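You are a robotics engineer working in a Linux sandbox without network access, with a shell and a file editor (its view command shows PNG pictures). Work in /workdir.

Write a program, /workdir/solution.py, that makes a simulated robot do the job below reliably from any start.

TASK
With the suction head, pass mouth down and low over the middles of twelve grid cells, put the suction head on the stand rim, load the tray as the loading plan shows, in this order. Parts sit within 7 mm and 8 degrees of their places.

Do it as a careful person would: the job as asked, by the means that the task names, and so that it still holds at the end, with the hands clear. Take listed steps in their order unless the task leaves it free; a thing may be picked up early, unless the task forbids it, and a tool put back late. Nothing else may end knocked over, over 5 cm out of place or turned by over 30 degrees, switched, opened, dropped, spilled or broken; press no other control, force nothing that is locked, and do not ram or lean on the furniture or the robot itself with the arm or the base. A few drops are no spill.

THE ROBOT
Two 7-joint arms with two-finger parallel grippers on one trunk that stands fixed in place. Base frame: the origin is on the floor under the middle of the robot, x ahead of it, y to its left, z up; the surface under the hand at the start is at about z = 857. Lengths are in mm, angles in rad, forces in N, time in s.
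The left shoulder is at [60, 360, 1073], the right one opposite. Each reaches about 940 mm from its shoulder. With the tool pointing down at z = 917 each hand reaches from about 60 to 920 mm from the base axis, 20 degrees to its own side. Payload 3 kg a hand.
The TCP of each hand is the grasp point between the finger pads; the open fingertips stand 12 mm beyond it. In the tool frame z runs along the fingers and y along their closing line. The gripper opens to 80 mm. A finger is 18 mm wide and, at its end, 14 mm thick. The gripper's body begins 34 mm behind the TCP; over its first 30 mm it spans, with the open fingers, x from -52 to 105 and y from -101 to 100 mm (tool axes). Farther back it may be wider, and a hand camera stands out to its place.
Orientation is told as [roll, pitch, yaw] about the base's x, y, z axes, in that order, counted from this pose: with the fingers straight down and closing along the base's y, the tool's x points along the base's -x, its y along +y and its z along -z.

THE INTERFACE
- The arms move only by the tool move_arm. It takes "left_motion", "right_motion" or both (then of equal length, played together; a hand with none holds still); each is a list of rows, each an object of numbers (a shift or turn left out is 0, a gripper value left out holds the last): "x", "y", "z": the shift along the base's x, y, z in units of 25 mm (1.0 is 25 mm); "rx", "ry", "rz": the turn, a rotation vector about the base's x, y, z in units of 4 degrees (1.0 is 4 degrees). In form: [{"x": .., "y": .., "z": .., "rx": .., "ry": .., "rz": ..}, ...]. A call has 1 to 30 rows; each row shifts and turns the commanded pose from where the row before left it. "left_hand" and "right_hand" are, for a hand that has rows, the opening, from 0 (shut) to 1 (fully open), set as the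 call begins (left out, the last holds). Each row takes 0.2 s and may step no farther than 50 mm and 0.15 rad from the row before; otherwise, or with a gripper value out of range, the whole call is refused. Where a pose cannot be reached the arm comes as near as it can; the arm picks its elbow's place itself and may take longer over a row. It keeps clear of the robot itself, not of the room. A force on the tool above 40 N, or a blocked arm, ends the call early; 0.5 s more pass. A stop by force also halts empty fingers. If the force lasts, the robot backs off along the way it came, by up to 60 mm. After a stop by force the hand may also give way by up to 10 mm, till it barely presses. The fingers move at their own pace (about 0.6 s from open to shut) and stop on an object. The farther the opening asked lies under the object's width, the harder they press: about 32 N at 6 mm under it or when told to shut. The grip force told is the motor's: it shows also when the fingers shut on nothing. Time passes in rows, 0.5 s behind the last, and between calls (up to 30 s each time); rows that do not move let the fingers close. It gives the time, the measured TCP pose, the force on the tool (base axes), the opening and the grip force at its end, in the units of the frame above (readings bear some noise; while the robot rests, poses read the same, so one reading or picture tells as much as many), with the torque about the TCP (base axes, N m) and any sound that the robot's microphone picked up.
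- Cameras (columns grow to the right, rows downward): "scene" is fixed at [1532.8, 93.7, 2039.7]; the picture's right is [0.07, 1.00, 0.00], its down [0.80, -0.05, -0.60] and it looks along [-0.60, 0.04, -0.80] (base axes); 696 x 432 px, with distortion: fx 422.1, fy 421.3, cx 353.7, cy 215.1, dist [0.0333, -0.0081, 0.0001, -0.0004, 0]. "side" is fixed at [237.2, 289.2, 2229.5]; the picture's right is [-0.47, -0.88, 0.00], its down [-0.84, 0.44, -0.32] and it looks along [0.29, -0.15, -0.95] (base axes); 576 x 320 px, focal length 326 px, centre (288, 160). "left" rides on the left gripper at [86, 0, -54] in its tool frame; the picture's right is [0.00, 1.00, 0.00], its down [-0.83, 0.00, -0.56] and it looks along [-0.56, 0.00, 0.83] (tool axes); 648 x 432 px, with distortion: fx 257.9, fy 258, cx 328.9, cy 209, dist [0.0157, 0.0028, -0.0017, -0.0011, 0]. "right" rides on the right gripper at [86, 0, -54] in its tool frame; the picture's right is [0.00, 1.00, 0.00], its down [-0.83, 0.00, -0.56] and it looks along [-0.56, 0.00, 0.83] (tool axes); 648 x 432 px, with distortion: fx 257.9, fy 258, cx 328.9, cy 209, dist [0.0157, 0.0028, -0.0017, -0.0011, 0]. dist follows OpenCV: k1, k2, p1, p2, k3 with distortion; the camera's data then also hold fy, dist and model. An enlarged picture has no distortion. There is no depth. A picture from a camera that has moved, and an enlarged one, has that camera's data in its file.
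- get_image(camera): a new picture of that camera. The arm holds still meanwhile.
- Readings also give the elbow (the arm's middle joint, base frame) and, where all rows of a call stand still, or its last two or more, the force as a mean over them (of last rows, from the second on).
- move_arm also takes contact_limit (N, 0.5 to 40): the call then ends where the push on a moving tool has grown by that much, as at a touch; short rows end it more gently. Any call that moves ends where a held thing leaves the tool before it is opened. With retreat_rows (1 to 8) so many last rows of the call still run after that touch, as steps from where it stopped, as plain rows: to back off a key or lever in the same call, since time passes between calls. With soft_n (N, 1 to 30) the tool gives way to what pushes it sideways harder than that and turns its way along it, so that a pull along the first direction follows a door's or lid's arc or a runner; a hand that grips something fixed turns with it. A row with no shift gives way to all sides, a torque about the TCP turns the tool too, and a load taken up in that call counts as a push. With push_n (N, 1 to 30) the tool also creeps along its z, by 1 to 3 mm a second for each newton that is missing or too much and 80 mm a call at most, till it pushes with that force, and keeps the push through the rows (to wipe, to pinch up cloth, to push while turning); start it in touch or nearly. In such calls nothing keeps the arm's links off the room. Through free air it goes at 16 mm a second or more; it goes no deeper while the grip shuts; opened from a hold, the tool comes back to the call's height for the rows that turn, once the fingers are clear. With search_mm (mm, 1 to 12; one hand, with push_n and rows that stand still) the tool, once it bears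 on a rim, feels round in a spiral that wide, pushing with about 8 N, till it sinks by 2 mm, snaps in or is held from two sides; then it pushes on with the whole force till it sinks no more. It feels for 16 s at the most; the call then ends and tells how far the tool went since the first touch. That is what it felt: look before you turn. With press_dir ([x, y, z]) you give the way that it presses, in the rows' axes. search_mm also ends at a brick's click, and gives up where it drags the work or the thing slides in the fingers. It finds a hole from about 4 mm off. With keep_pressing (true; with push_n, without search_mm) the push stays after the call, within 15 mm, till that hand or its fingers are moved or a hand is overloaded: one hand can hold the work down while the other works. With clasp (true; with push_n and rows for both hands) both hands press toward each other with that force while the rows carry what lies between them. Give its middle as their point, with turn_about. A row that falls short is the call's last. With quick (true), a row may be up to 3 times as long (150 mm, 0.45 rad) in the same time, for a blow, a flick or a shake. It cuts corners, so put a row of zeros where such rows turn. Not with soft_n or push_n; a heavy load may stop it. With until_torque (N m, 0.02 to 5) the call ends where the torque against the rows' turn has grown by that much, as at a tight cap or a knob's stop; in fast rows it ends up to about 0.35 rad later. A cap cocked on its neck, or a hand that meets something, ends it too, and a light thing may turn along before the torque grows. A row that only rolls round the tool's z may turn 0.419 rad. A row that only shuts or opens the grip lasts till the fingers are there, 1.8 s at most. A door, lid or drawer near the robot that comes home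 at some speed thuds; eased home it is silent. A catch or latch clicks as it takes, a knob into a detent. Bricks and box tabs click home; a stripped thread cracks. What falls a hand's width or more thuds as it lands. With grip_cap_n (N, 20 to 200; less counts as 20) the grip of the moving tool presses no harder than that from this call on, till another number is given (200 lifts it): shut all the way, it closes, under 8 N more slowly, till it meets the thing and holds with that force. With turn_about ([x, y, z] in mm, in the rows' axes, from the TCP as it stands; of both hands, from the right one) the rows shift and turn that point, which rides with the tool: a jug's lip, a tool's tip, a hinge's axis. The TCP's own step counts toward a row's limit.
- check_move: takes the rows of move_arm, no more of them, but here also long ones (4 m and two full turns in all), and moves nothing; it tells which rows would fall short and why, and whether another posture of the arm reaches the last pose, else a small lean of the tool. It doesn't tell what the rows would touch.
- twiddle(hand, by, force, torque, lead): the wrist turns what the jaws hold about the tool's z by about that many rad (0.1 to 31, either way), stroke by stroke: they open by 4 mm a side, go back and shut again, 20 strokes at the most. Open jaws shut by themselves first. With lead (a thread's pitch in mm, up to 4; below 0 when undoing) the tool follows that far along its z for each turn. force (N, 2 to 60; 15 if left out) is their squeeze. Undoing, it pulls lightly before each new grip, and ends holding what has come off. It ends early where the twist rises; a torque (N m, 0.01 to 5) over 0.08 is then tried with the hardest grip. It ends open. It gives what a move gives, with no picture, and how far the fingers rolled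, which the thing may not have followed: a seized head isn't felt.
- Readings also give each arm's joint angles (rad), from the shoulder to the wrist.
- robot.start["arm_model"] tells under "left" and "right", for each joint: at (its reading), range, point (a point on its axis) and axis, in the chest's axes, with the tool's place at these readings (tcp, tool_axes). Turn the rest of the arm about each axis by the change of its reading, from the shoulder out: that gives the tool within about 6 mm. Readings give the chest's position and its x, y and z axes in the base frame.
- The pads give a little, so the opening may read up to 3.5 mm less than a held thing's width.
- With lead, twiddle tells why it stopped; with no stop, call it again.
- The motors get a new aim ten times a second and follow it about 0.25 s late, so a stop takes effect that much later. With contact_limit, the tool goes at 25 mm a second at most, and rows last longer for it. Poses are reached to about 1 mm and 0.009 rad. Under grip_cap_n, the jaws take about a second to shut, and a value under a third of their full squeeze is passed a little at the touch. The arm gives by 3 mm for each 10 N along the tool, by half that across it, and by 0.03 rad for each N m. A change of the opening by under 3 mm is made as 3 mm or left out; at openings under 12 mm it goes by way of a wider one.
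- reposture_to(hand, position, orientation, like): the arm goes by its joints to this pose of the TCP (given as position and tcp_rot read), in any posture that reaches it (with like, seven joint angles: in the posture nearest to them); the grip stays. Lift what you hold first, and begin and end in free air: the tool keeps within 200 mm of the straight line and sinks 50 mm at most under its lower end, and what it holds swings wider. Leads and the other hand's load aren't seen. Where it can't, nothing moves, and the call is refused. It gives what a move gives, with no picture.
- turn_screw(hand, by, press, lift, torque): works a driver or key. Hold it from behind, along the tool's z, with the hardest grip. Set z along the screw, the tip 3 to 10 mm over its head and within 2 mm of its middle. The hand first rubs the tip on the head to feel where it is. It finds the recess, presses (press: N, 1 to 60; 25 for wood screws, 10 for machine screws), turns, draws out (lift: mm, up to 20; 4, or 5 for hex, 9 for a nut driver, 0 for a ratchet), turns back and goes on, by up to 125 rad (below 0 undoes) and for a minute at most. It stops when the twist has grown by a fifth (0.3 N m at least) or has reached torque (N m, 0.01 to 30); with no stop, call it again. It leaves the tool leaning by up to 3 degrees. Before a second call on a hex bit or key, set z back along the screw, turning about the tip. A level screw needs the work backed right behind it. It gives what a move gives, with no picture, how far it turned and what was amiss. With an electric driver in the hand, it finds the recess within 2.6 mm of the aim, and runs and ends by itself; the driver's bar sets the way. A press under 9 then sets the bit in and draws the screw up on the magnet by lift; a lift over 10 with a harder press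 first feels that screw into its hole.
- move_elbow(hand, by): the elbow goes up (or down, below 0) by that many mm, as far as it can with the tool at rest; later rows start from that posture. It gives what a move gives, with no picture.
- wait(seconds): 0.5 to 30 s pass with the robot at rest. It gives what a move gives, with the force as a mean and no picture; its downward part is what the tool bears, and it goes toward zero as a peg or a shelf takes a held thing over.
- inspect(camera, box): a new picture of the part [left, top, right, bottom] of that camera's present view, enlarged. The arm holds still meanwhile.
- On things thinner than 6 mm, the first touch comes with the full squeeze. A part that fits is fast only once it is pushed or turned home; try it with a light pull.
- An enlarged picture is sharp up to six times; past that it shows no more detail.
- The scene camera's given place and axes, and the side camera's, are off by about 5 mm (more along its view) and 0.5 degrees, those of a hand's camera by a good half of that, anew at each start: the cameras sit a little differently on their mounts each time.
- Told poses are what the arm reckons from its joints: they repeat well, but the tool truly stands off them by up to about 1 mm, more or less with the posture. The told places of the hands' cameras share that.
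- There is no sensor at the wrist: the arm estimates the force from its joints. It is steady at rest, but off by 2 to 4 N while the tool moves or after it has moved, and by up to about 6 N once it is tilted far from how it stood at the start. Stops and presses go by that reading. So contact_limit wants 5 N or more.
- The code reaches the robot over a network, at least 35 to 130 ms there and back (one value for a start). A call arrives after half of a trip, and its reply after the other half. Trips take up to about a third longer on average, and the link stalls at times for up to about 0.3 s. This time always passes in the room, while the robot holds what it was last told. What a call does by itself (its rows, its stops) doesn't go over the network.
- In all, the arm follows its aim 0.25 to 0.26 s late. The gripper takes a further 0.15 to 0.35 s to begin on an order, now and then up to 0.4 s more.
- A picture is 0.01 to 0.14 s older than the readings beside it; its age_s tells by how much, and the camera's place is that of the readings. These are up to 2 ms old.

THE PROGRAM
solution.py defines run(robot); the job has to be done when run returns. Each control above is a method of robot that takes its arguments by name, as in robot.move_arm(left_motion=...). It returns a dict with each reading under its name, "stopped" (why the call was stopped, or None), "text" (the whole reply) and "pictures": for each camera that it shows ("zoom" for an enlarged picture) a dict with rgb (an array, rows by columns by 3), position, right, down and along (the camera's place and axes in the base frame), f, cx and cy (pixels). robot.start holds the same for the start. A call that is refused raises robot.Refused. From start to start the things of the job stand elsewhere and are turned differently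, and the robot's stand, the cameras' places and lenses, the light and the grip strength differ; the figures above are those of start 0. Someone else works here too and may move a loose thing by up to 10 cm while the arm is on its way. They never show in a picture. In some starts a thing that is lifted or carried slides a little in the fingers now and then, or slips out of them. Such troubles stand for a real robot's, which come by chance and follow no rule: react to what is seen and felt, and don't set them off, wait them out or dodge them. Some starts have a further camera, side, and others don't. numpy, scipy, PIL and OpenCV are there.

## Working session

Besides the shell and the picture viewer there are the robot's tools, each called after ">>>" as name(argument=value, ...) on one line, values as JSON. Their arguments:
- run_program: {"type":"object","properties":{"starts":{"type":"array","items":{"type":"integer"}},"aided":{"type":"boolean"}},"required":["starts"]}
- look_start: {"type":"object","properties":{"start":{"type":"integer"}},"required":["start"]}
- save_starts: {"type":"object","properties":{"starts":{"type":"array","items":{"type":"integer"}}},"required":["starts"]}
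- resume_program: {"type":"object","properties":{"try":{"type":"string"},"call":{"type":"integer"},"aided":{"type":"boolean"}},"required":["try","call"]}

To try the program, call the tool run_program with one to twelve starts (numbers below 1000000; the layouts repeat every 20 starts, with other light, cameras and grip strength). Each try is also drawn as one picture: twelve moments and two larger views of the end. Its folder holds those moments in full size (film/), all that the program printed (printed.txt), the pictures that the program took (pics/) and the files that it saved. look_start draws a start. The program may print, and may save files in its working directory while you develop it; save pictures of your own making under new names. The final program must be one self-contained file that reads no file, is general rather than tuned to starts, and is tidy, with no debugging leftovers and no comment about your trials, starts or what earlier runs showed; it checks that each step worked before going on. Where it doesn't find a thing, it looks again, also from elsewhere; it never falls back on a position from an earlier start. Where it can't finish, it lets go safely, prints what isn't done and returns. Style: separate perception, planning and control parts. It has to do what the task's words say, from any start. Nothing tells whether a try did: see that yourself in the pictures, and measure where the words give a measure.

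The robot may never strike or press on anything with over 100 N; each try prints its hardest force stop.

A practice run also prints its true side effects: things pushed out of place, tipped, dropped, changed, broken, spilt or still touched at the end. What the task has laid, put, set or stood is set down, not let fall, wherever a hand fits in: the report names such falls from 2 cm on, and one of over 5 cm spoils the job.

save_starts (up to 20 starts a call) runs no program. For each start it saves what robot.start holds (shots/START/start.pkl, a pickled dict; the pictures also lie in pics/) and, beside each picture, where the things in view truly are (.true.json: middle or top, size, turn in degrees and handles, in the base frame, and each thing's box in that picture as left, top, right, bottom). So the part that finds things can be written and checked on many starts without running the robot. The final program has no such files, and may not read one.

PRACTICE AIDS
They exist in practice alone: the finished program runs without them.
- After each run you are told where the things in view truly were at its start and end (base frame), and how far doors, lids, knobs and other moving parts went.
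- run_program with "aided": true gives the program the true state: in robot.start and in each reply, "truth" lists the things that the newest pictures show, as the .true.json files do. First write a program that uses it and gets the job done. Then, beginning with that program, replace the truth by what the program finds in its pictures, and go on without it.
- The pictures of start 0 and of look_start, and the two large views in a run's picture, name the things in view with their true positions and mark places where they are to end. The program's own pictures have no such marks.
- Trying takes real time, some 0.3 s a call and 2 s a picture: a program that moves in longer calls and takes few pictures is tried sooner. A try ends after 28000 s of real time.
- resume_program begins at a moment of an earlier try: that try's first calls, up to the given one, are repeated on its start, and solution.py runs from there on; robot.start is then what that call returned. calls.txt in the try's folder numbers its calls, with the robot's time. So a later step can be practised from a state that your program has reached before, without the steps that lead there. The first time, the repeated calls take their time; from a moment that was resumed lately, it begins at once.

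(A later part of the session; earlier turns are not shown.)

View /workdir/v/a.png

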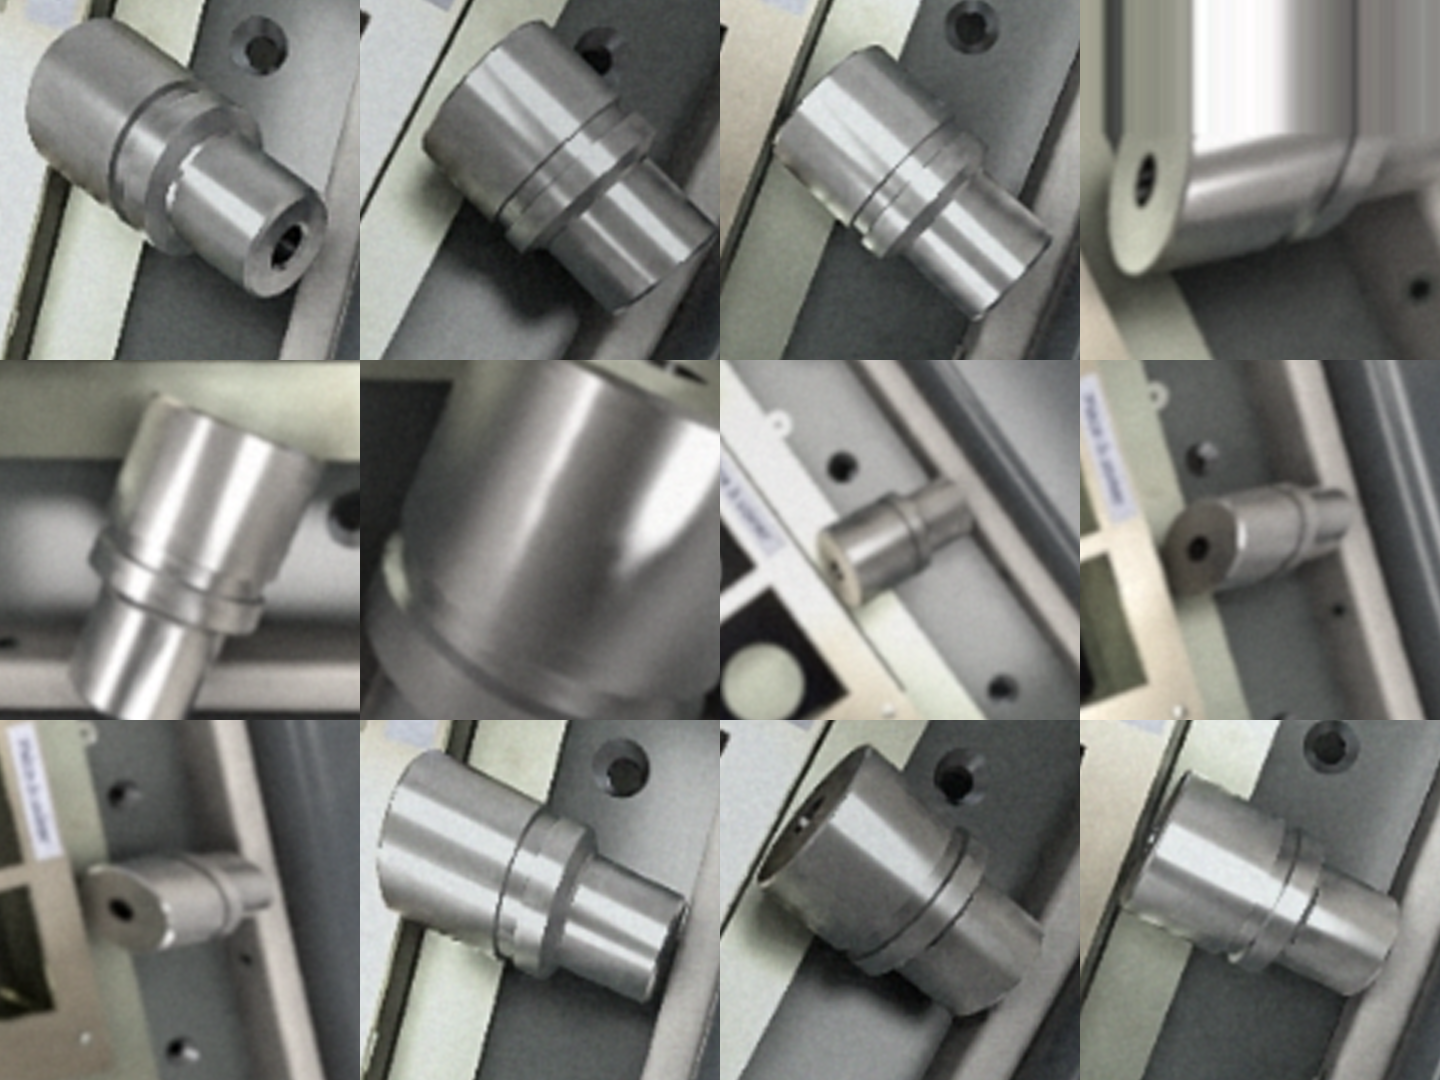

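```bash
cd /workdir; wc -l src/*.py; cat build.sh; cat src/e_parts.py
```

```text
   91 src/a_base.py
  195 src/b_station.py
  161 src/c_view.py
  113 src/d_tray.py
  280 src/e_parts.py
   54 src/f_plan.py
  192 src/g_motion.py
  220 src/h_transfer.py
  120 src/i_arm.py
  563 src/j_job.py
 1989 total
#!/bin/bash
# ./build.sh [final]
cd /workdir; out=""; for f in src/*.py; do cat $f | sed -e :a -e '/^\n*$/{$d;N;ba' -e '}'; echo; echo; done | sed -e :a -e '/^\n*$/{$d;N;ba' -e '}' > solution.py
[ "$1" = final ] || cat dbg.py >> solution.py
python -c "import ast;ast.parse(open('solution.py').read())"; wc -l solution.py
# =============================================================================
# Perception: parts
# =============================================================================

FAINT, LIKELY, SURE, CERTAIN = 0.12, 0.2, 0.27, 0.42     # grades of an outline's score


def ring(radius, height):
    """Points and tangents of a circle about the z axis."""
    outward = level(np.linspace(0, 2 * np.pi, max(10, int(1.6 * radius)), endpoint=False))
    return radius * outward + height * UP, np.cross(UP, outward)


def any_fallen(axes):
    return bool(abs(axes[:, 2]).mean() < 0.94)


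def outline(shape, tops, axes, view):
    """Points and tangents of the edges of a shape at many places, and which face the view."""
    frames = np.stack([*crosswise(axes), axes], 1)
    feet = tops - shape.height * axes
    eyes = (frames @ (view.origin - feet)[..., None])[..., 0]
    rings = [np.concatenate(part) for part in zip(*(ring(*r) for r in shape.rings))]
    points, tangents = ([np.broadcast_to(part, (len(tops), *part.shape))] for part in rings)
    seen = [np.ones(points[0].shape[:2], bool)]
    for (r0, h0), (r1, h1) in zip(shape.profile, shape.profile[1:]):
        if h1 - h0 < 6:
            continue
        slope = (r1 - r0) / (h1 - h0)
        heights = np.linspace(h0 + 2, h1 - 2, int((h1 - h0) / 4.5))[:, None]
        grazing = (r0 + (eyes[:, 2] - h0) * slope) / (length(eyes[:, :2]) + 1e-6)
        for side in (1, -1):
            outward = level(bearing(eyes) + side * np.arccos(np.clip(grazing, -0.9, 0.9)))[:, None]
            points.append((r0 + (heights - h0) * slope) * outward + heights * UP)
            tangents.append(np.broadcast_to(UP + slope * outward, points[-1].shape))
            seen.append(np.broadcast_to(abs(grazing[:, None]) < 0.8, points[-1].shape[:2]))
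    points, tangents, seen = (np.concatenate(part, 1) for part in (points, tangents, seen))
    to_eye = unit(eyes[:, None] - points)
    radii, heights = np.transpose(shape.profile)
    only_silhouette = shape.black and any_fallen(axes)
    for distance in (2, 6, 14, 28, 45) + (-6, -14, -28, -45) * only_silhouette:
        probe = points + distance * to_eye
        seen &= np.hypot(probe[..., 0], probe[..., 1]) > np.interp(probe[..., 2], heights, radii, 0, 0) - 0.3
    for radius, height in shape.rings:                       # no edge counts twice
        distance = (height - points[..., 2]) / (to_eye[..., 2] + 1e-9)
        probe = points + distance[..., None] * to_eye
        seen &= (distance < 1.5) | (abs(np.hypot(probe[..., 0], probe[..., 1]) - radius) > 1.1)
    points = feet[:, None] + points @ frames
    if view.tray:
        seen &= ~view.tray.hides(points, view.origin)
    return points, tangents @ frames, seen


def evidence(views, shape, tops, axes, slack):
    """For a shape at many places: the edge support beyond chance, and the points in view.
    A fallen part's sides may match any long edge, so what runs all one way does not count."""
    fallen = any_fallen(axes)
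    sums = np.zeros((2, len(tops)))
    for view in views:
        for first in range(0, len(tops), 1000):
            some = slice(first, first + 1000)
            points, tangents, seen = outline(shape, tops[some], axes[some], view)
            support, in_view, direction = view.support(points, tangents, slack)
            weights = np.array([support - 0.1, np.ones_like(support)]) * seen * in_view
            sums[:, some] += weights.sum(-1) - fallen * abs((weights * direction).sum(-1))
    return sums


def scores(views, parts):
    """How much of each outline the views show: 0 by chance, some 0.5 for a true one."""
    total, count = evidence(views, parts[0].shape, np.array([part.top for part in parts]),
                            np.array([part.axis for part in parts]), 0.5)
    return total / (count + 12)


def nudge(views, part, shift, lean, slack=1.0):
    """The best fit among scattered places round a part's, closing in round by round."""
    scatter = np.random.default_rng(0).normal(size=(5, 300, 6))
    scatter[:, 0] = 0
    for draws, width in zip(scatter, (1, 1, 0.7, 0.45, 0.25)):
        tops = part.top + draws[:, :3] * width * shift
        axes = unit(part.axis + draws[:, 3:] * width * lean)
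        best = evidence(views, part.shape, tops, axes, slack * width ** 0.5)[0].argmax()
        part = Part(part.kind, tops[best], axes[best])
    return part


def measure_part(views, part, prior=None, shift=(5, 5, 5), lean=0.1, reaches=(2.5, 1.5, 1)):
    """Lays the part's outline on the edges near it; shift and lean tell how sure the prior is."""
    prior = prior or part
    ways = np.array(crosswise(prior.axis))

    def part_of(numbers):
        return Part(part.kind, numbers[:3], unit(prior.axis + numbers[3:] @ ways))

    def model(numbers):
        guess, lines = part_of(numbers), []
        for view in views:
            points, tangents, seen = (a[0] for a in outline(part.shape, guess.top[None], guess.axis[None], view))
            lines.append((view, points, tangents, seen & view.sees(points), 0))
        return lines

    start = np.r_[part.top, ways @ part.axis / max(part.axis @ prior.axis, 0.3)]
    numbers, _ = fit_edges(model, start, np.r_[prior.top, 0, 0], np.r_[shift, lean, lean], reaches)
    return part_of(numbers)


def peaks(table, count, size):
    """Flat indices of a table's highest local maxima."""
    tops = np.flatnonzero(table == ndimage.maximum_filter(table, size))
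    return tops[np.argsort(-table.flat[tops])[:count]]


def find_standing(views, kind, tray, area, floor, count, step=2.0):
    """Things of this kind's shape that stand at this height in this area, as (score, part)."""
    shape = SHAPES[kind]
    xs, ys = np.arange(*area[:2], step), np.arange(*area[2:], step)
    tops = tray.world(lattice(xs, ys, (floor + shape.height,)))
    rings = [ring(radius, height - shape.height) for radius, height in shape.rings if height > shape.height - 3]
    points, tangents = (np.concatenate(part) for part in zip(*rings))
    total, weight = 0.0, 0.5
    for view in views:
        shown, strength = view.sees(tops), np.zeros(len(tops))
        for some in np.array_split(np.flatnonzero(shown), shown.sum() // 8000 + 1):
            if len(some):
                support, in_view, _ = view.support(tops[some, None] + points, tangents, slack=0.8)
                strength[some] = (support * in_view).sum(1) / (in_view.sum(1) + 3)
        total = total + ndimage.maximum_filter(strength.reshape(len(xs), len(ys)), 3)
        weight = weight + shown.reshape(len(xs), len(ys))
    guesses = [Part(kind, top, UP) for top in tops[peaks(blurred(total / weight, 1.0), count, 11)]]
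    return confirmed(views, guesses, vec(1.2, 1.2, 1.5), 0.07)


def find_leaning(views, kind, tray, area, floor, count, lean, step=6.0):
    """Things of this kind's shape that lean so far, or lie, at this height, as (score, part)."""
    shape = SHAPES[kind]
    xs, ys = np.arange(*area[:2], step), np.arange(*area[2:], step)
    middles = tray.world(lattice(xs, ys, (floor + shape.radius * np.sin(lean) + shape.height / 2 * np.cos(lean),)))
    ways = np.linspace(0, 2 * np.pi, int(20 * np.sin(lean) + 0.5), endpoint=False)
    ways = ways[ways < np.pi] if shape.reversible and lean > 1.5 else ways
    axes = np.sin(lean) * level(ways) + np.cos(lean) * UP
    totals = np.array([evidence(views, shape, middles + axis * shape.height / 2,
                                np.broadcast_to(axis, middles.shape), 2.5)[0] for axis in axes])
    guesses = [Part(kind, middles[k] + axes[way] * shape.height / 2, axes[way])
               for k in peaks(totals.max(0).reshape(len(xs), len(ys)), count, 3)
               for way in np.argsort(-totals[:, k])[:2]]
    return confirmed(views, guesses, vec(2.5, 2.5, 3), 0.1)


def confirmed(views, guesses, shift, lean):
    """The guesses fitted to the views, as (score, part)."""
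    fits = []
    for guess in guesses:
        near = [view for view in views if view.sees(np.array([guess.top, guess.foot])).any()]
        if near:
            part = measure_part(near, nudge(near, guess, shift, lean), guess, 3 * shift, 2 * lean)
            if part.lean < 0.06:
                part = measure_part(near, replace(part, axis=UP), lean=1e-3)
            fits.append((scores(near, [part])[0], part))
    return fits


def remeasure(views, part):
    """The part as several views show it, as (score, part)."""
    fits = confirmed(views, [part], vec(1.5, 1.5, 2), 0.07)
    return fits[0] if fits else (0, part)


def surface_colours(views, part, radius, heights):
    """Colours, with the light's cast taken out, on the sides of the part that face the cameras."""
    colours = []
    for view in views:
        sight = view.origin - part.top
        facing = unit(sight - (sight @ part.axis) * part.axis)
        if view.sees(np.array([part.top, part.foot])).any():
            angles = np.linspace(-0.8, 0.8, 7)[:, None]
            around = np.cos(angles) * facing + np.sin(angles) * np.cross(part.axis, facing)
            points = part.foot + heights[:, None, None] * part.axis + radius * around
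            grey = np.median(view.rgb[::4, ::4] / (view.rgb[::4, ::4].mean(-1, keepdims=True) + 1), (0, 1))
            colours.append(sample(view.rgb, view.project(points)) / grey)
    return np.reshape(colours, (-1, len(heights), 7, 3))


def yellowness(views, part):
    red, _, blue = surface_colours(views, part, 17.5, np.arange(25.0, 60, 5)).reshape(-1, 3).T
    return np.median((red - blue) / (red + blue + 10))


def redness(views, part):
    red, green, _ = np.moveaxis(surface_colours(views, part, 13, np.arange(42.0, 57)), -1, 0)
    return np.median((red - green) / (red + green + 10), -1).max()


def kind_by_colour(views, part):
    if part.shape is BLANK:
        return "brass blank" if yellowness(views, part) > 0.13 else "aluminium blank"
    if part.shape is BUSH:
        return "ringed bush" if redness(views, part) > 0.09 else "bush"
    return part.kind


def apart(part, others):
    return all(length(part.spine[:, None] - other.spine).min() > 24 for other in others)


def could_be(tray, part):
    """Whether the station leaves room for the part, and gives it something to rest on."""
    spine = tray.local(part.spine)
    in_bars = inside(spine, GRID_AREA, 15) & (spine[:, 2] < 0) & ~tray.open_above(part.spine, 8)
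    in_furniture = any(distance_from(box, spine).min() < 5 for box in FURNITURE)
    rests = any(abs(part.bottom - tray.centre[2] - floor) < 11 and inside(spine, area, -15).any()
                for floor, area in LEVELS)
    return rests and not in_furniture and not in_bars.any()


def find_parts(views, kind, tray, area, lean, known, levels=LEVELS, bar=LIKELY):
    """What may be things of this kind's shape and about this lean in an area, other than
    the known ones, as (score, part), the best first."""
    fits, found = [], []
    for floor, ground_area in levels:
        patch = overlap(area, widened(ground_area, 12))
        size = (patch[1] - patch[0]) * (patch[3] - patch[2])
        if min(patch[1] - patch[0], patch[3] - patch[2]) > 12 and (floor > NEST or lean < 1.2):
            count = 3 + int(size / (30000 if floor >= RIM else 12000))
            count += sum(inside(tray.local(part.top), patch) for part in known)
            near = (find_leaning(views, kind, tray, patch, floor, count, lean) if lean
                    else find_standing(views, kind, tray, patch, floor, 2 * count))
            fits += [(merit, part) for merit, part in near if abs(part.lean - lean) < 0.35]
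    for merit, part in sorted(fits, key=lambda pair: -pair[0]):
        if merit > bar and could_be(tray, part) and apart(part, known + [other for _, other in found]):
            found.append((merit, replace(part, kind=kind_by_colour(views, part))))
    return found


def changed_spots(earlier, later, tray, step=2.0):
    """Where the stand differs most between two sets of views from the same places, as
    (strength from 0 to 1, point)."""
    xs, ys = np.arange(*STAND_AREA[:2], step), np.arange(*STAND_AREA[2:], step)
    points = tray.world(lattice(xs, ys, (12,))).reshape(len(xs), len(ys), 3)
    total, weight = 0.0, 0.5
    for pair in zip(earlier, later):
        shown = pair[0].sees(points) & pair[1].sees(points)
        if shown.any() and length(pair[0].origin - pair[1].origin) < 10:
            old, new = (sample(blurred(view.rgb, 1.0), view.project(points)) + 25 for view in pair)
            new = np.interp(new, *(np.percentile(image[shown], np.arange(0, 101, 5)) for image in (new, old)))
            excess = np.maximum(new / cv2.dilate(old, None), cv2.erode(old, None) / new).max(-1)
            total, weight = total + shown * np.clip((excess - 1.04) / 0.1, 0, 1), weight + shown
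    change = blurred(total / weight + np.zeros(points.shape[:2]), 9 / step)
    return [(change.flat[k], points.reshape(-1, 3)[k]) for k in peaks(change, 3, int(70 / step))]


def refind(view, part, shift=2.0):
    """The part as one view shows it close to where it is thought to be, or None. One view
    tells heights and leans poorly, so these are kept unless others fit clearly better."""
    spread = vec(2 * shift, 2 * shift, 0.3)
    fits = [measure_part([view], part, part, spread, 0.012),
            measure_part([view], nudge([view], part, spread / 2, 0.005), part, spread, 0.012),
            measure_part([view], nudge([view], part, spread / 2, 0.06), part, spread * (1, 1, 3), 0.1)]
    merits = scores([view], fits)
    best = (merits * (1, 0.9, 0.75)).argmax()
    return fits[best] if merits[best] > SURE else None


def refind_held(view, held):
    """The part in the fingers, in the room. It may have slid down and, unless it hangs
    upright, swung on the pads."""
    guess = held.in_room(view.tool_point, view.tool_axes)
    swings = (0,) if guess.lean < 0.3 else np.arange(-1.2, 1.21, 0.06)
    moved = [held.in_room(view.tool_point - slide * UP, view.tool_axes @ turn(vec(0, swing, 0)))
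             for slide, swing in lattice(np.arange(-2, 13, 2), swings)]
    starts = [guess] + [moved[k] for k in np.argsort(-scores([view], moved))[:4]]
    fits = [measure_part([view], start, start, (1.5, 1.5, 0.3), 0.012) for start in starts]
    merits = scores([view], fits)
    best = 1 + merits[1:].argmax()
    return fits[best] if merits[best] > max(1.4 * merits[0], SURE + 0.05) else fits[0] if merits[0] > LIKELY else guess


def in_plain_view(view, part):
    points, _, seen = outline(part.shape, part.top[None], part.axis[None], view)
    return view.sees(points[seen]).mean() > 0.85 and unit(view.origin - part.top)[2] > 0.6
```

```bash
cd /workdir; cat src/j_job.py
```

```text
# =============================================================================
# Control: looking about
# =============================================================================

class Astray(Exception):
    """A part is not where it was last seen."""

    def __init__(self, part):
        super().__init__(f"the {part.kind} is not where it was")
        self.part = part


class Lookout:
    """Both arms, and what their cameras have found."""

    def __init__(self, robot):
        self.robot = robot
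        self.arms = [Arm(robot, name) for name in ("left", "right")]
        self.tray = None
        self.parts = []
        self.parked = set()
        self.stand_arm, self.stand_views = None, []      # how the stand looked before any part was moved

    def others(self, part):
        return [other for other in self.parts if other is not part]

    def nearest_arms(self, point):
        return sorted(self.arms, key=lambda arm: length(point - arm.limb.shoulder))

    def move(self, arm, pose):
        path = plan_travel(arm.limb, self.tray, self.parts, arm.pose, pose, arm.gap)
        return path is not None and arm.run_path(path)

    def straighten(self, arm, goal):
        """Gives an arm that has wound itself up an easy posture again, high over the tray."""
        stretch = plan_stretch(arm.limb, self.tray, goal)
        for pose in (stretch, Pose(stretch.point, arm.limb.azimuth(stretch.point, 0), 0.8)):
            if self.move(arm, pose) or length((arm.pose.point - stretch.point) * vec(1, 1, 2.5)) < 250:
                arm.untwist(stretch)
                return

    def reach(self, arm, pose):
        for _ in range(2):
            if arm.twisted and self.tray:
                self.straighten(arm, pose)
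            arrived = self.move(arm, pose)
            if not arm.twisted:
                break
        return arrived

    def travel(self, arm, pose):
        """Moves an empty hand, with the other arm out of its way; tells whether it got there."""
        if plan_travel(arm.limb, self.tray, self.parts, arm.pose, pose, arm.gap) is None:
            return False
        for other in self.arms:
            if other is not arm:
                self.park(other)
        self.parked.discard(arm)
        return self.reach(arm, pose)

    def park(self, arm):
        point = arm.limb.shoulder + vec(390, arm.limb.side * 240, 110)
        swings = np.clip(arm.limb.swing(arm.pose), 0.3, 4), 2.2
        poses = [Pose(point, arm.limb.azimuth(point, swing), 0.15) for swing in swings]
        if arm not in self.parked and not (self.move(arm, poses[0]) or any(self.reach(arm, pose) for pose in poses)):
            raise Trouble(f"no clear way for the {arm.name} hand")
        self.parked.add(arm)

    def view_from(self, arm, eye, swing=0.0):
        """A picture from the eye, or from as near to it as the arm gets."""
        outward = (eye - arm.limb.shoulder) * vec(1, 1, 0)
        for reach in np.arange(np.clip(length(outward), 380, 870 - 75 * swing), 300, -50):
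            nearer = eye + unit(outward) * (reach - length(outward))
            for pose in plan_views(arm.limb, self.tray, self.parts, nearer, swing=swing)[:1]:
                if self.travel(arm, pose):
                    if arm.gap < FULL_GAP - 2:
                        arm.open_to(FULL_GAP)
                    return arm.look()
        return arm.look()

    def find_tray(self):
        views = []
        for arm in self.arms:
            picture = self.robot.start["pictures"][arm.name]
            arm.mount = rough_mount(arm.view_of(picture))
            views.append(arm.view_of(picture))
        self.tray = find_tray(views)
        for ahead, aside in ((750, 130), (650, -60), (750, 330)):
            if self.tray is None:
                views = [self.view_from(arm, vec(ahead, arm.limb.side * aside, 1250)) for arm in self.arms]
                self.tray = find_tray(views)
        if self.tray is None:
            raise Trouble("the tray was not found")

    def calibrate(self, arm):
        """Finds how this arm's camera sits on its mount; gives the views taken for that."""
        views = []
        for shift in (0, 35):
            for eye, swing in (((-170, -65, 330), 3.0), ((-130, -130, 260), 1.3), ((-80, -60, 230), 0.0)):
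                views.append(self.view_from(arm, self.tray.world(vec(*eye) + shift), swing))
            if fit := calibrate(views, arm.mount, self.tray):
                arm.mount, arm.tray = fit
                self.tray = arm.tray
                for view in views:
                    view.mount(arm.mount)
                return views
        raise Trouble(f"the {arm.name} camera does not show the tray as it should")

    def read_plan(self):
        board = self.tray.world(BOARD_MIDDLE)
        arm = self.nearest_arms(board)[0]
        for place in ((-130, 450, 320), (-200, 520, 360), (-90, 390, 280), (-260, 400, 330)):
            point = self.tray.world(vec(*place))
            if self.travel(arm, Pose(point, bearing(board - point) + np.pi, -0.7)):
                corners = BOARD_MIDDLE + lattice(*BOARD_BOX.reshape(3, 2)) @ BOARD_AXES.T
                closer = arm.look_closer(arm.look(), self.tray.world(corners))
                if plan := read_plan(closer):
                    return plan
        raise Trouble("the loading plan could not be read")

    def look_over(self, arm, area, height, swing):
        """Views from spread over an area, taken along a winding line."""
        xs, ys = (np.linspace(low, high, 2 * max(2, round((high - low) / 210)) + 1)[1::2]
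                  for low, high in (area[:2], area[2:]))
        eyes = [vec(x, y, height) for row, x in enumerate(xs) for y in ys[::(-1) ** row]]
        return [self.view_from(arm, self.tray.world(eye), swing) for eye in eyes]

    def look_at_stand(self):
        """Views of the stand, from the same places each time, with the known parts masked."""
        self.stand_arm = self.stand_arm or self.nearest_arms(self.tray.centre)[0]
        views = self.look_over(self.stand_arm, (-290, 130, -210, 210), 330, 0)
        for view, part in product(views, self.parts):
            if inside(self.tray.local(part.middle), STAND_AREA, -80):
                view.hide_part(part)
        return views

    def look_round(self, point, eyes=((65, 50), (10, -55))):
        """Close views of a point; the eyes are given as (towards the shoulder, aside)."""
        arm = self.nearest_arms(point)[0]
        inward = unit((arm.limb.shoulder - point) * vec(1, 1, 0))
        return [self.view_from(arm, point + back * inward + aside * np.cross(UP, inward) + 175 * UP)
                for back, aside in eyes]

    def examine(self, part):
        """Looks at a part from two sides, close by; gives it as (score, part)."""
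        return remeasure(self.look_round(part.middle), part)

    def search(self, kinds, areas):
        """Looks over one area after the other till it has found new parts of these kinds. The
        crowded well is searched in the first area only, and after that by what has changed."""
        before, views = list(self.parts), {arm: [] for arm in self.arms}

        def all_found():
            return not Counter(kinds) - Counter(part.kind for part in self.parts if part not in before)

        for k, area in enumerate(areas):
            if k == 1 and self.stand_views:
                self.search_changes(kinds[0])
                if all_found():
                    return
            area = overlap(area, STATION_AREA)
            arm = self.nearest_arms(self.tray.world(vec(np.mean(area[:2]), np.mean(area[2:]), 0)))[0]
            views[arm] += self.look_over(arm, area, 310 + 30 * (k % 2), 1.2 * (k % 2))
            doubtful = []
            for lean, worth_a_look in ((0, SURE + 0.05), (np.pi / 2, CERTAIN), (0.5, CERTAIN), (1.0, LIKELY)):
                for merit, part in find_parts(views[arm], kinds[0], arm.tray, area, lean, self.parts,
                                              OPEN_LEVELS if k else LEVELS):
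                    in_well = inside(self.tray.local(part.middle), WELL_AREA)
                    if merit > (CERTAIN if lean else SURE) and not in_well:
                        self.parts.append(part)
                    else:
                        doubtful.append((merit, part))
                doubtful.sort(key=lambda pair: -pair[0])
                for _ in range(4):
                    if doubtful and doubtful[0][0] > worth_a_look and not all_found():
                        self.verify(doubtful.pop(0)[1], SURE + 0.04 - 0.015 * k)
                if all_found():
                    return

    def search_changes(self, kind):
        """Looks for a part where the stand has changed; there even a faint outline will do."""
        finds = []
        for strength, spot in changed_spots(self.stand_views, self.look_at_stand(), self.tray):
            if strength > 0.25:
                views = self.look_round(spot, ((70, 50), (55, -65), (-15, 0)))
                x, y, _ = self.tray.local(spot)
                for lean in (0, 0.5, 1.0, np.pi / 2):
                    finds += find_parts(views, kind, views[0].tray, widened((x, x, y, y), 26), lean, self.parts,
                                        bar=FAINT)
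        if finds:
            self.parts.append(max(finds, key=lambda pair: pair[0])[1])

    def verify(self, guess, bar):
        """Takes a doubtful find for real if it stands up to a closer look."""
        if apart(guess, self.parts):
            merit, part = self.examine(guess)
            if merit > bar and could_be(self.tray, part) and apart(part, self.parts):
                self.parts.append(part)

    def review(self, arm, part):
        """Measures a part anew, and makes sure that those round it are still in their places.
        A fallen part may hardly show, and is left to the fingers to find."""
        view = arm.look()
        for other in [part] + self.others(part):
            if other is part or (length(other.top - part.top) < 170 and in_plain_view(view, other)):
                fit = refind(view, other)
                if fit is None and other.lean < 1:
                    raise Astray(other)
                if fit and other is part:
                    part.move_to(fit)


# =============================================================================
# Control: handling parts
# =============================================================================

class Handler(Lookout):
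    TOUCH, CARRY_STEP = 8.0, 30.0

    def __init__(self, robot):
        super().__init__(robot)
        self.last_grip = None
        self.failed_grips = []

    def rise(self, arm, by):
        way = way_out(arm.limb, self.tray, arm.pose.point, arm.axes)
        arm.go(arm.pose.shifted(by * way), self.CARRY_STEP)

    def pick(self, arm, part, grip):
        """Takes the part and lifts it clear."""
        offset = grip.pose.point - part.top

        def aim(distance):
            return np.r_[part.top + offset + distance * grip.way_out, grip.pose.tilt, grip.pose.azimuth]

        hover = grip.pose.shifted(HOVER * grip.way_out)
        self.last_grip = grip
        if not self.travel(arm, hover):
            raise Trouble(f"no clear way to the {part.kind}")
        arm.open_to(grip.opening)
        try:
            self.review(arm, part)
            arm.follow([aim(40), aim(0)], contact_limit=self.TOUCH)
            self.review(arm, part)
            if 1.2 < length(aim(0)[:3] - arm.pose.point) < 8:
                arm.follow([aim(0)], contact_limit=self.TOUCH)
            if length(aim(0)[:3] - arm.pose.point) < (10 if part.lean > 1 else 4):
                arm.shut()
            if abs(arm.gap - span(grip.held) + 0.5) > 3.5:
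                arm.open_to(grip.opening)
                raise Astray(part)
        except Astray:
            self.failed_grips.append(grip.pose)
            arm.go(arm.pose.shifted((hover.point - arm.pose.point) @ grip.way_out * grip.way_out), self.CARRY_STEP)
            raise
        if part.axis @ arm.axes @ grip.held.axis < 0:
            part.move_to(Part(part.kind, part.foot, -part.axis))
        arm.held = squeezed(part.in_tool(arm.pose.point, arm.axes))
        way = part.axis if part.bottom < self.tray.centre[2] - 10 and part.lean < 0.9 else UP
        height = carry_height(arm.tray, [], part.middle[None], part.shape.radius)[0]
        lift = way / way[2] * max(height - part.bottom, 10) if grip.way_out[2] == 1 else HOVER * grip.way_out
        arm.go(arm.pose.shifted(lift), 15)
        self.check_hold(arm)

    def check_hold(self, arm):
        """Measures how the held part sits in the fingers; gives the view with the part masked."""
        view = arm.look()
        fit = refind_held(view, arm.held)
        arm.held = fit.in_tool(arm.pose.point, arm.axes)
        view.hide_part(fit)
        return view

    def check_tray(self, arm, view, part=None):
        others = self.others(part)
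        inmates = [other for other in others if inside(arm.tray.local(other.middle), GRID_AREA)]
        for other in inmates:
            view.hide_part(other)
        filled = [cell for cell in NEST_CELLS
                  if any(length(other.foot - arm.tray.seat(cell)) < 35 for other in inmates)]
        tray, share = measure_tray([view], arm.tray, filled)
        if share > 0.35:
            arm.tray = self.tray = tray

    def carry(self, arm, part, goal):
        path = plan_carry(arm.limb, arm.tray, self.others(part), arm.held, arm.pose, goal)
        if not arm.run_path(path, self.CARRY_STEP):
            raise Trouble(f"the {arm.name} arm was held up on its way")

    def over(self, arm, spot, azimuth, tilt=None):
        """The pose that rests the held part, upright unless a tilt is given, on the spot."""
        tilt = hold_of(arm.held) if tilt is None else tilt
        return Pose(holding(arm.held, spot, azimuth, tilt), azimuth, tilt)

    def lower(self, arm, pose):
        """Comes over the pose, then goes straight down to it or till something is touched."""
        arm.go(replace(pose, point=at_height(pose.point, max(arm.pose.point[2], pose.point[2]))), 15)
        return arm.go(pose, contact_limit=self.TOUCH)

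    def release(self, arm, part, spot):
        """Lets the part go where it rests, backs off and sees how it stands."""
        resting = arm.held.in_room(arm.pose.point, arm.axes)
        part.move_to(Part(part.kind, spot + part.shape.height * UP, UP) if resting.lean < 0.3 else resting)
        arm.open_to(release_gap(arm.held))
        arm.go(arm.pose.shifted(20 * UP), 10)
        inward = unit((arm.limb.shoulder - arm.pose.point) * vec(1, 1, 0))
        arm.go(arm.pose.shifted(45 * UP + 12 * inward), self.CARRY_STEP)
        fit = refind(arm.look(), part)
        if fit is None:
            merit, fit = self.examine(part)
            if merit < SURE:
                raise Astray(part)
        part.move_to(fit)

    def set_down(self, arm, part, placing):
        if placing.cost >= BLOCKED:
            raise Trouble(f"no place for the {part.kind}")
        tilt = None if abs(placing.pose.tilt - hold_of(arm.held)) < 0.01 else placing.pose.tilt
        self.carry(arm, part, placing.pose)
        self.check_hold(arm)
        self.lower(arm, self.over(arm, placing.spot - 4 * UP, placing.pose.azimuth, tilt))
        self.release(arm, part, placing.spot)

    def insert(self, arm, part, cell, azimuth):
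        """Stands the held part in a cell, as deep as the fingers can follow it."""
        short = -50 * level(azimuth)
        for ahead, aside in ((0, 0), (0, 0), (2, 0), (-2, 0), (0, 2), (0, -2)):
            self.carry(arm, part, self.over(arm, arm.tray.seat(cell) + short, azimuth))
            self.check_tray(arm, self.check_hold(arm), part)
            aim = arm.tray.seat(cell) + ahead * level(azimuth) + aside * level(azimuth + np.pi / 2)
            pose = self.over(arm, aim, azimuth)
            pose.point[2] = max(pose.point[2], arm.tray.centre[2] + 16.5)
            untouched = self.lower(arm, pose)
            blocked = arm.blocked
            self.check_hold(arm)
            inside_cell = arm.held.in_room(arm.pose.point, arm.axes)
            off = inside_cell.foot - arm.tray.seat(cell)
            if length(off[:2]) < 4.5 and off[2] < (9 if untouched else 6.5) and inside_cell.lean < 0.1:
                self.release(arm, part, arm.tray.seat(cell))
                return
            self.rise(arm, arm.tray.centre[2] + 26 - inside_cell.bottom)
            if blocked:
                break
        raise Trouble(f"the {part.kind} does not go into its cell")

    def grip_for(self, part, cost_of_use):
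        """The arm and the grip that serve a use best, or None."""
        choices = [(arm, best_grip(grips(arm.limb, self.tray, self.others(part), part, self.failed_grips),
                                   lambda grip: cost_of_use(arm, grip)))
                   for arm in self.arms if length(part.top - arm.limb.shoulder) < 970]
        return min((choice for choice in choices if choice[1]), key=lambda choice: choice[1].cost, default=None)

    def spare_placing(self, arm, part, held, tilt=None):
        others = self.others(part)
        return plan_placing(arm.limb, self.tray, others, held, spare_spots(self.tray, others), tilt)

    def put_aside(self, arm, part):
        """Sets the held part down on the bare bench, upright if the hold allows it."""
        placing = self.spare_placing(arm, part, arm.held)
        if placing.cost >= BLOCKED:
            placing = self.spare_placing(arm, part, arm.held, arm.pose.tilt)
        self.set_down(arm, part, placing)

    def fetch(self, part, cost_of_use):
        """Gets the part into a hand and a hold fit for a use, if need be by way of the bench.
        A fallen part is stood up there first, as it cannot be taken precisely enough."""
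        def use(arm, grip):
            return cost_of_use(arm, grip.held)

        def stand_up(arm, grip):
            return self.spare_placing(arm, part, grip.held).cost

        def lay_down(arm, grip):
            return self.spare_placing(arm, part, grip.held, grip.pose.tilt).cost

        for _ in range(4):
            standing = part.lean < 0.3
            purposes = (use, stand_up, lay_down) if standing else (stand_up, lay_down)
            choice = next(filter(None, (self.grip_for(part, purpose) for purpose in purposes)), None)
            if choice is None:
                break
            arm, grip = choice
            self.pick(arm, part, grip)
            if standing and cost_of_use(arm, arm.held) < BLOCKED:
                return arm
            self.put_aside(arm, part)
        raise Trouble(f"no hand gets a good grip on the {part.kind}")

    def let_go(self, part):
        """Leaves no hand holding the part."""
        for arm in self.arms:
            if arm.held:
                try:
                    self.put_aside(arm, part)
                except (Trouble, self.robot.Refused):
                    if arm.held:
                        arm.go(arm.pose.shifted(-130 * UP), contact_limit=self.TOUCH)
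                        part.move_to(arm.held.in_room(arm.pose.point, arm.axes))
                        arm.open_to(release_gap(arm.held))
                        self.rise(arm, HOVER)


# =============================================================================
# Control: the job
# =============================================================================

class Job(Handler):
    def __init__(self, robot):
        super().__init__(robot)
        self.plan = {}
        self.swept = False
        self.head_rests = False
        self.loaded = {}

    def missing(self, shape):
        """The kinds of the parts of this shape that are needed and not found."""
        lacking = Counter([*self.plan.values(), "suction head"]) - Counter(part.kind for part in self.parts)
        return [kind for kind in lacking.elements() if SHAPES[kind] is shape]

    def find_missing(self, shapes):
        for shape in shapes:
            if kinds := self.missing(shape):
                self.search(kinds, [widened(HOME_AREAS[shape], margin) for margin in (0, 110, 280)])

    def survey(self):
        self.find_tray()
        for arm, shapes in zip(self.arms, ([BLANK], [BUSH, HEAD])):
            self.calibrate(arm)
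            self.plan = self.plan or self.read_plan()
            self.find_missing(shapes)
        self.stand_views = self.look_at_stand()

    def attempt(self, step, part):
        """Does a step with a part. Where a part goes astray or slips out, looks for it."""
        try:
            self.do_or_let_go(step, part)
        except Dropped as slip:
            print(slip)
            part.move_to(slip.part)
            self.rise(slip.arm, 70)
            self.forget(part)
        except Astray as astray:
            print(astray)
            self.forget(astray.part)

    def do_or_let_go(self, step, part):
        self.last_grip = None
        try:
            step(part)
        except (Trouble, self.robot.Refused) as trouble:
            print(trouble)
            self.failed_grips += [self.last_grip.pose] if self.last_grip else []
            self.let_go(part)

    def forget(self, part):
        """Gives up a part's place and looks for it round there, far and wide if it is needed."""
        self.parts.remove(part)
        self.loaded = {cell: other for cell, other in self.loaded.items() if other is not part}
        self.head_rests &= part.shape is not HEAD
        x, y, _ = self.tray.local(part.middle)
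        areas = [widened((x, x, y, y), margin) for margin in (125, 235, 400)] + [HOME_AREAS[part.shape]]
        self.search([part.kind], areas if part.kind in self.missing(part.shape) else areas[:1])

    def sweep_and_rest(self, head):
        def rest(arm, held):
            return plan_placing(arm.limb, self.tray, self.others(head), held, rim_spots(self.tray, self.others(head)))

        if self.swept:
            arm = self.fetch(head, lambda arm, held: rest(arm, held).cost)
        else:
            arm = self.fetch(head, lambda arm, held: sweep_cost(arm.limb, self.tray, self.others(head), held))
            self.sweep(arm, head)
        self.set_down(arm, head, rest(arm, arm.held))
        self.head_rests = self.on_rim(arm, head)

    def on_rim(self, arm, head):
        return head.lean < 0.14 and any(inside(arm.tray.local(head.foot), area, 25) for area in RIM_AREAS)

    def sweep(self, arm, head):
        stops = plan_sweep(arm.limb, arm.tray, self.others(head), arm.held)
        passed = 0
        for k, (cell, azimuth) in enumerate(stops):
            pose = self.over(arm, arm.tray.middles([cell])[0] + SWEEP_HEIGHT * UP, azimuth)
            if k == 0:
                self.carry(arm, head, pose)
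            arm.go(pose, 20)
            self.check_tray(arm, self.check_hold(arm), head)
            mouth = arm.held.in_room(arm.pose.point, arm.axes)
            off = mouth.foot - arm.tray.middles([cell])[0]
            passed += length(off[:2]) < 6 and off[2] < SWEEP_HEIGHT + 4 and mouth.lean < 0.15
        self.swept = passed >= SWEEP_COUNT
        if not self.swept:
            raise Trouble(f"the head passed well over only {passed} cells")

    def seated(self, arm, part, cell):
        off = part.top - arm.tray.seat(cell) - part.shape.height * UP
        return length(off[:2]) < 4.5 and abs(off[2]) < 6

    def load_cell(self, part, cell):
        def placing(arm, held):
            return plan_placing(arm.limb, arm.tray, self.others(part), held, arm.tray.seat(cell)[None])

        arm = self.fetch(part, lambda arm, held: placing(arm, held).cost if 0.1 < hold_of(held) < 0.92 else BLOCKED)
        self.insert(arm, part, cell, placing(arm, arm.held).pose.azimuth)
        if self.seated(arm, part, cell):
            self.loaded[cell] = part

    def next_move(self, tries):
        """The cell to fill next and the part for it; strays in the tray come first."""
        moves = [(not inside(self.tray.local(part.middle), WELL_AREA), tries[cell], -cell[0] - cell[1] / 4,
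                  length(part.top - self.tray.seat(cell)) + 200 * tries[part], cell, part)
                 for cell, kind in self.plan.items() if cell not in self.loaded and tries[cell] < 10
                 for part in self.parts if part.kind == kind and part not in self.loaded.values()]
        return min(moves, key=lambda move: move[:4])[4:] if moves else None

    def audit(self):
        """Looks once more at all that has been put down, and takes back what is not in its place."""
        arm = self.nearest_arms(self.tray.world(vec(0, -65, 0)))[0]
        views = self.look_over(arm, (-260, 140, -300, 100), 250, 0)
        cells = {part: cell for cell, part in self.loaded.items()}

        def in_place(part, merit, fit):
            return merit > SURE and (self.seated(arm, fit, cells[part]) if part in cells else self.on_rim(arm, fit))

        for part in [part for part in self.parts if part in cells or part.shape is HEAD]:
            if not (in_place(part, *remeasure(views, part)) or in_place(part, *self.examine(part))):
                self.forget(part)

    def work(self):
        self.survey()
        tries = Counter()
        for _ in range(4):
            self.find_missing([HEAD, BLANK, BUSH])
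            for _ in range(8):
                heads = [part for part in self.parts if part.shape is HEAD]
                if heads and not self.head_rests:
                    self.attempt(self.sweep_and_rest, heads[-1])
            if self.head_rests:
                while move := self.next_move(tries):
                    cell, part = move
                    tries.update(move)
                    self.attempt(lambda part: self.load_cell(part, cell), part)
                self.audit()
            if not self.undone():
                return

    def undone(self):
        steps = [] if self.swept else [f"passing the suction head over {SWEEP_COUNT} cells"]
        steps += [] if self.head_rests else ["putting the suction head on the rim"]
        steps += [] if self.plan else ["loading the tray"]
        return steps + [f"{kind} in row {row + 1}, column {column + 1}"
                        for (row, column), kind in self.plan.items() if (row, column) not in self.loaded]


def run(robot):
    job = Job(robot)
    try:
        job.work()
    except (Trouble, robot.Refused) as trouble:
        print(f"stopped: {trouble}")
    for arm in job.arms:
        with suppress(Trouble, robot.Refused):
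            job.park(arm)
    print("not done: " + "; ".join(job.undone()) if job.undone() else "done")
```

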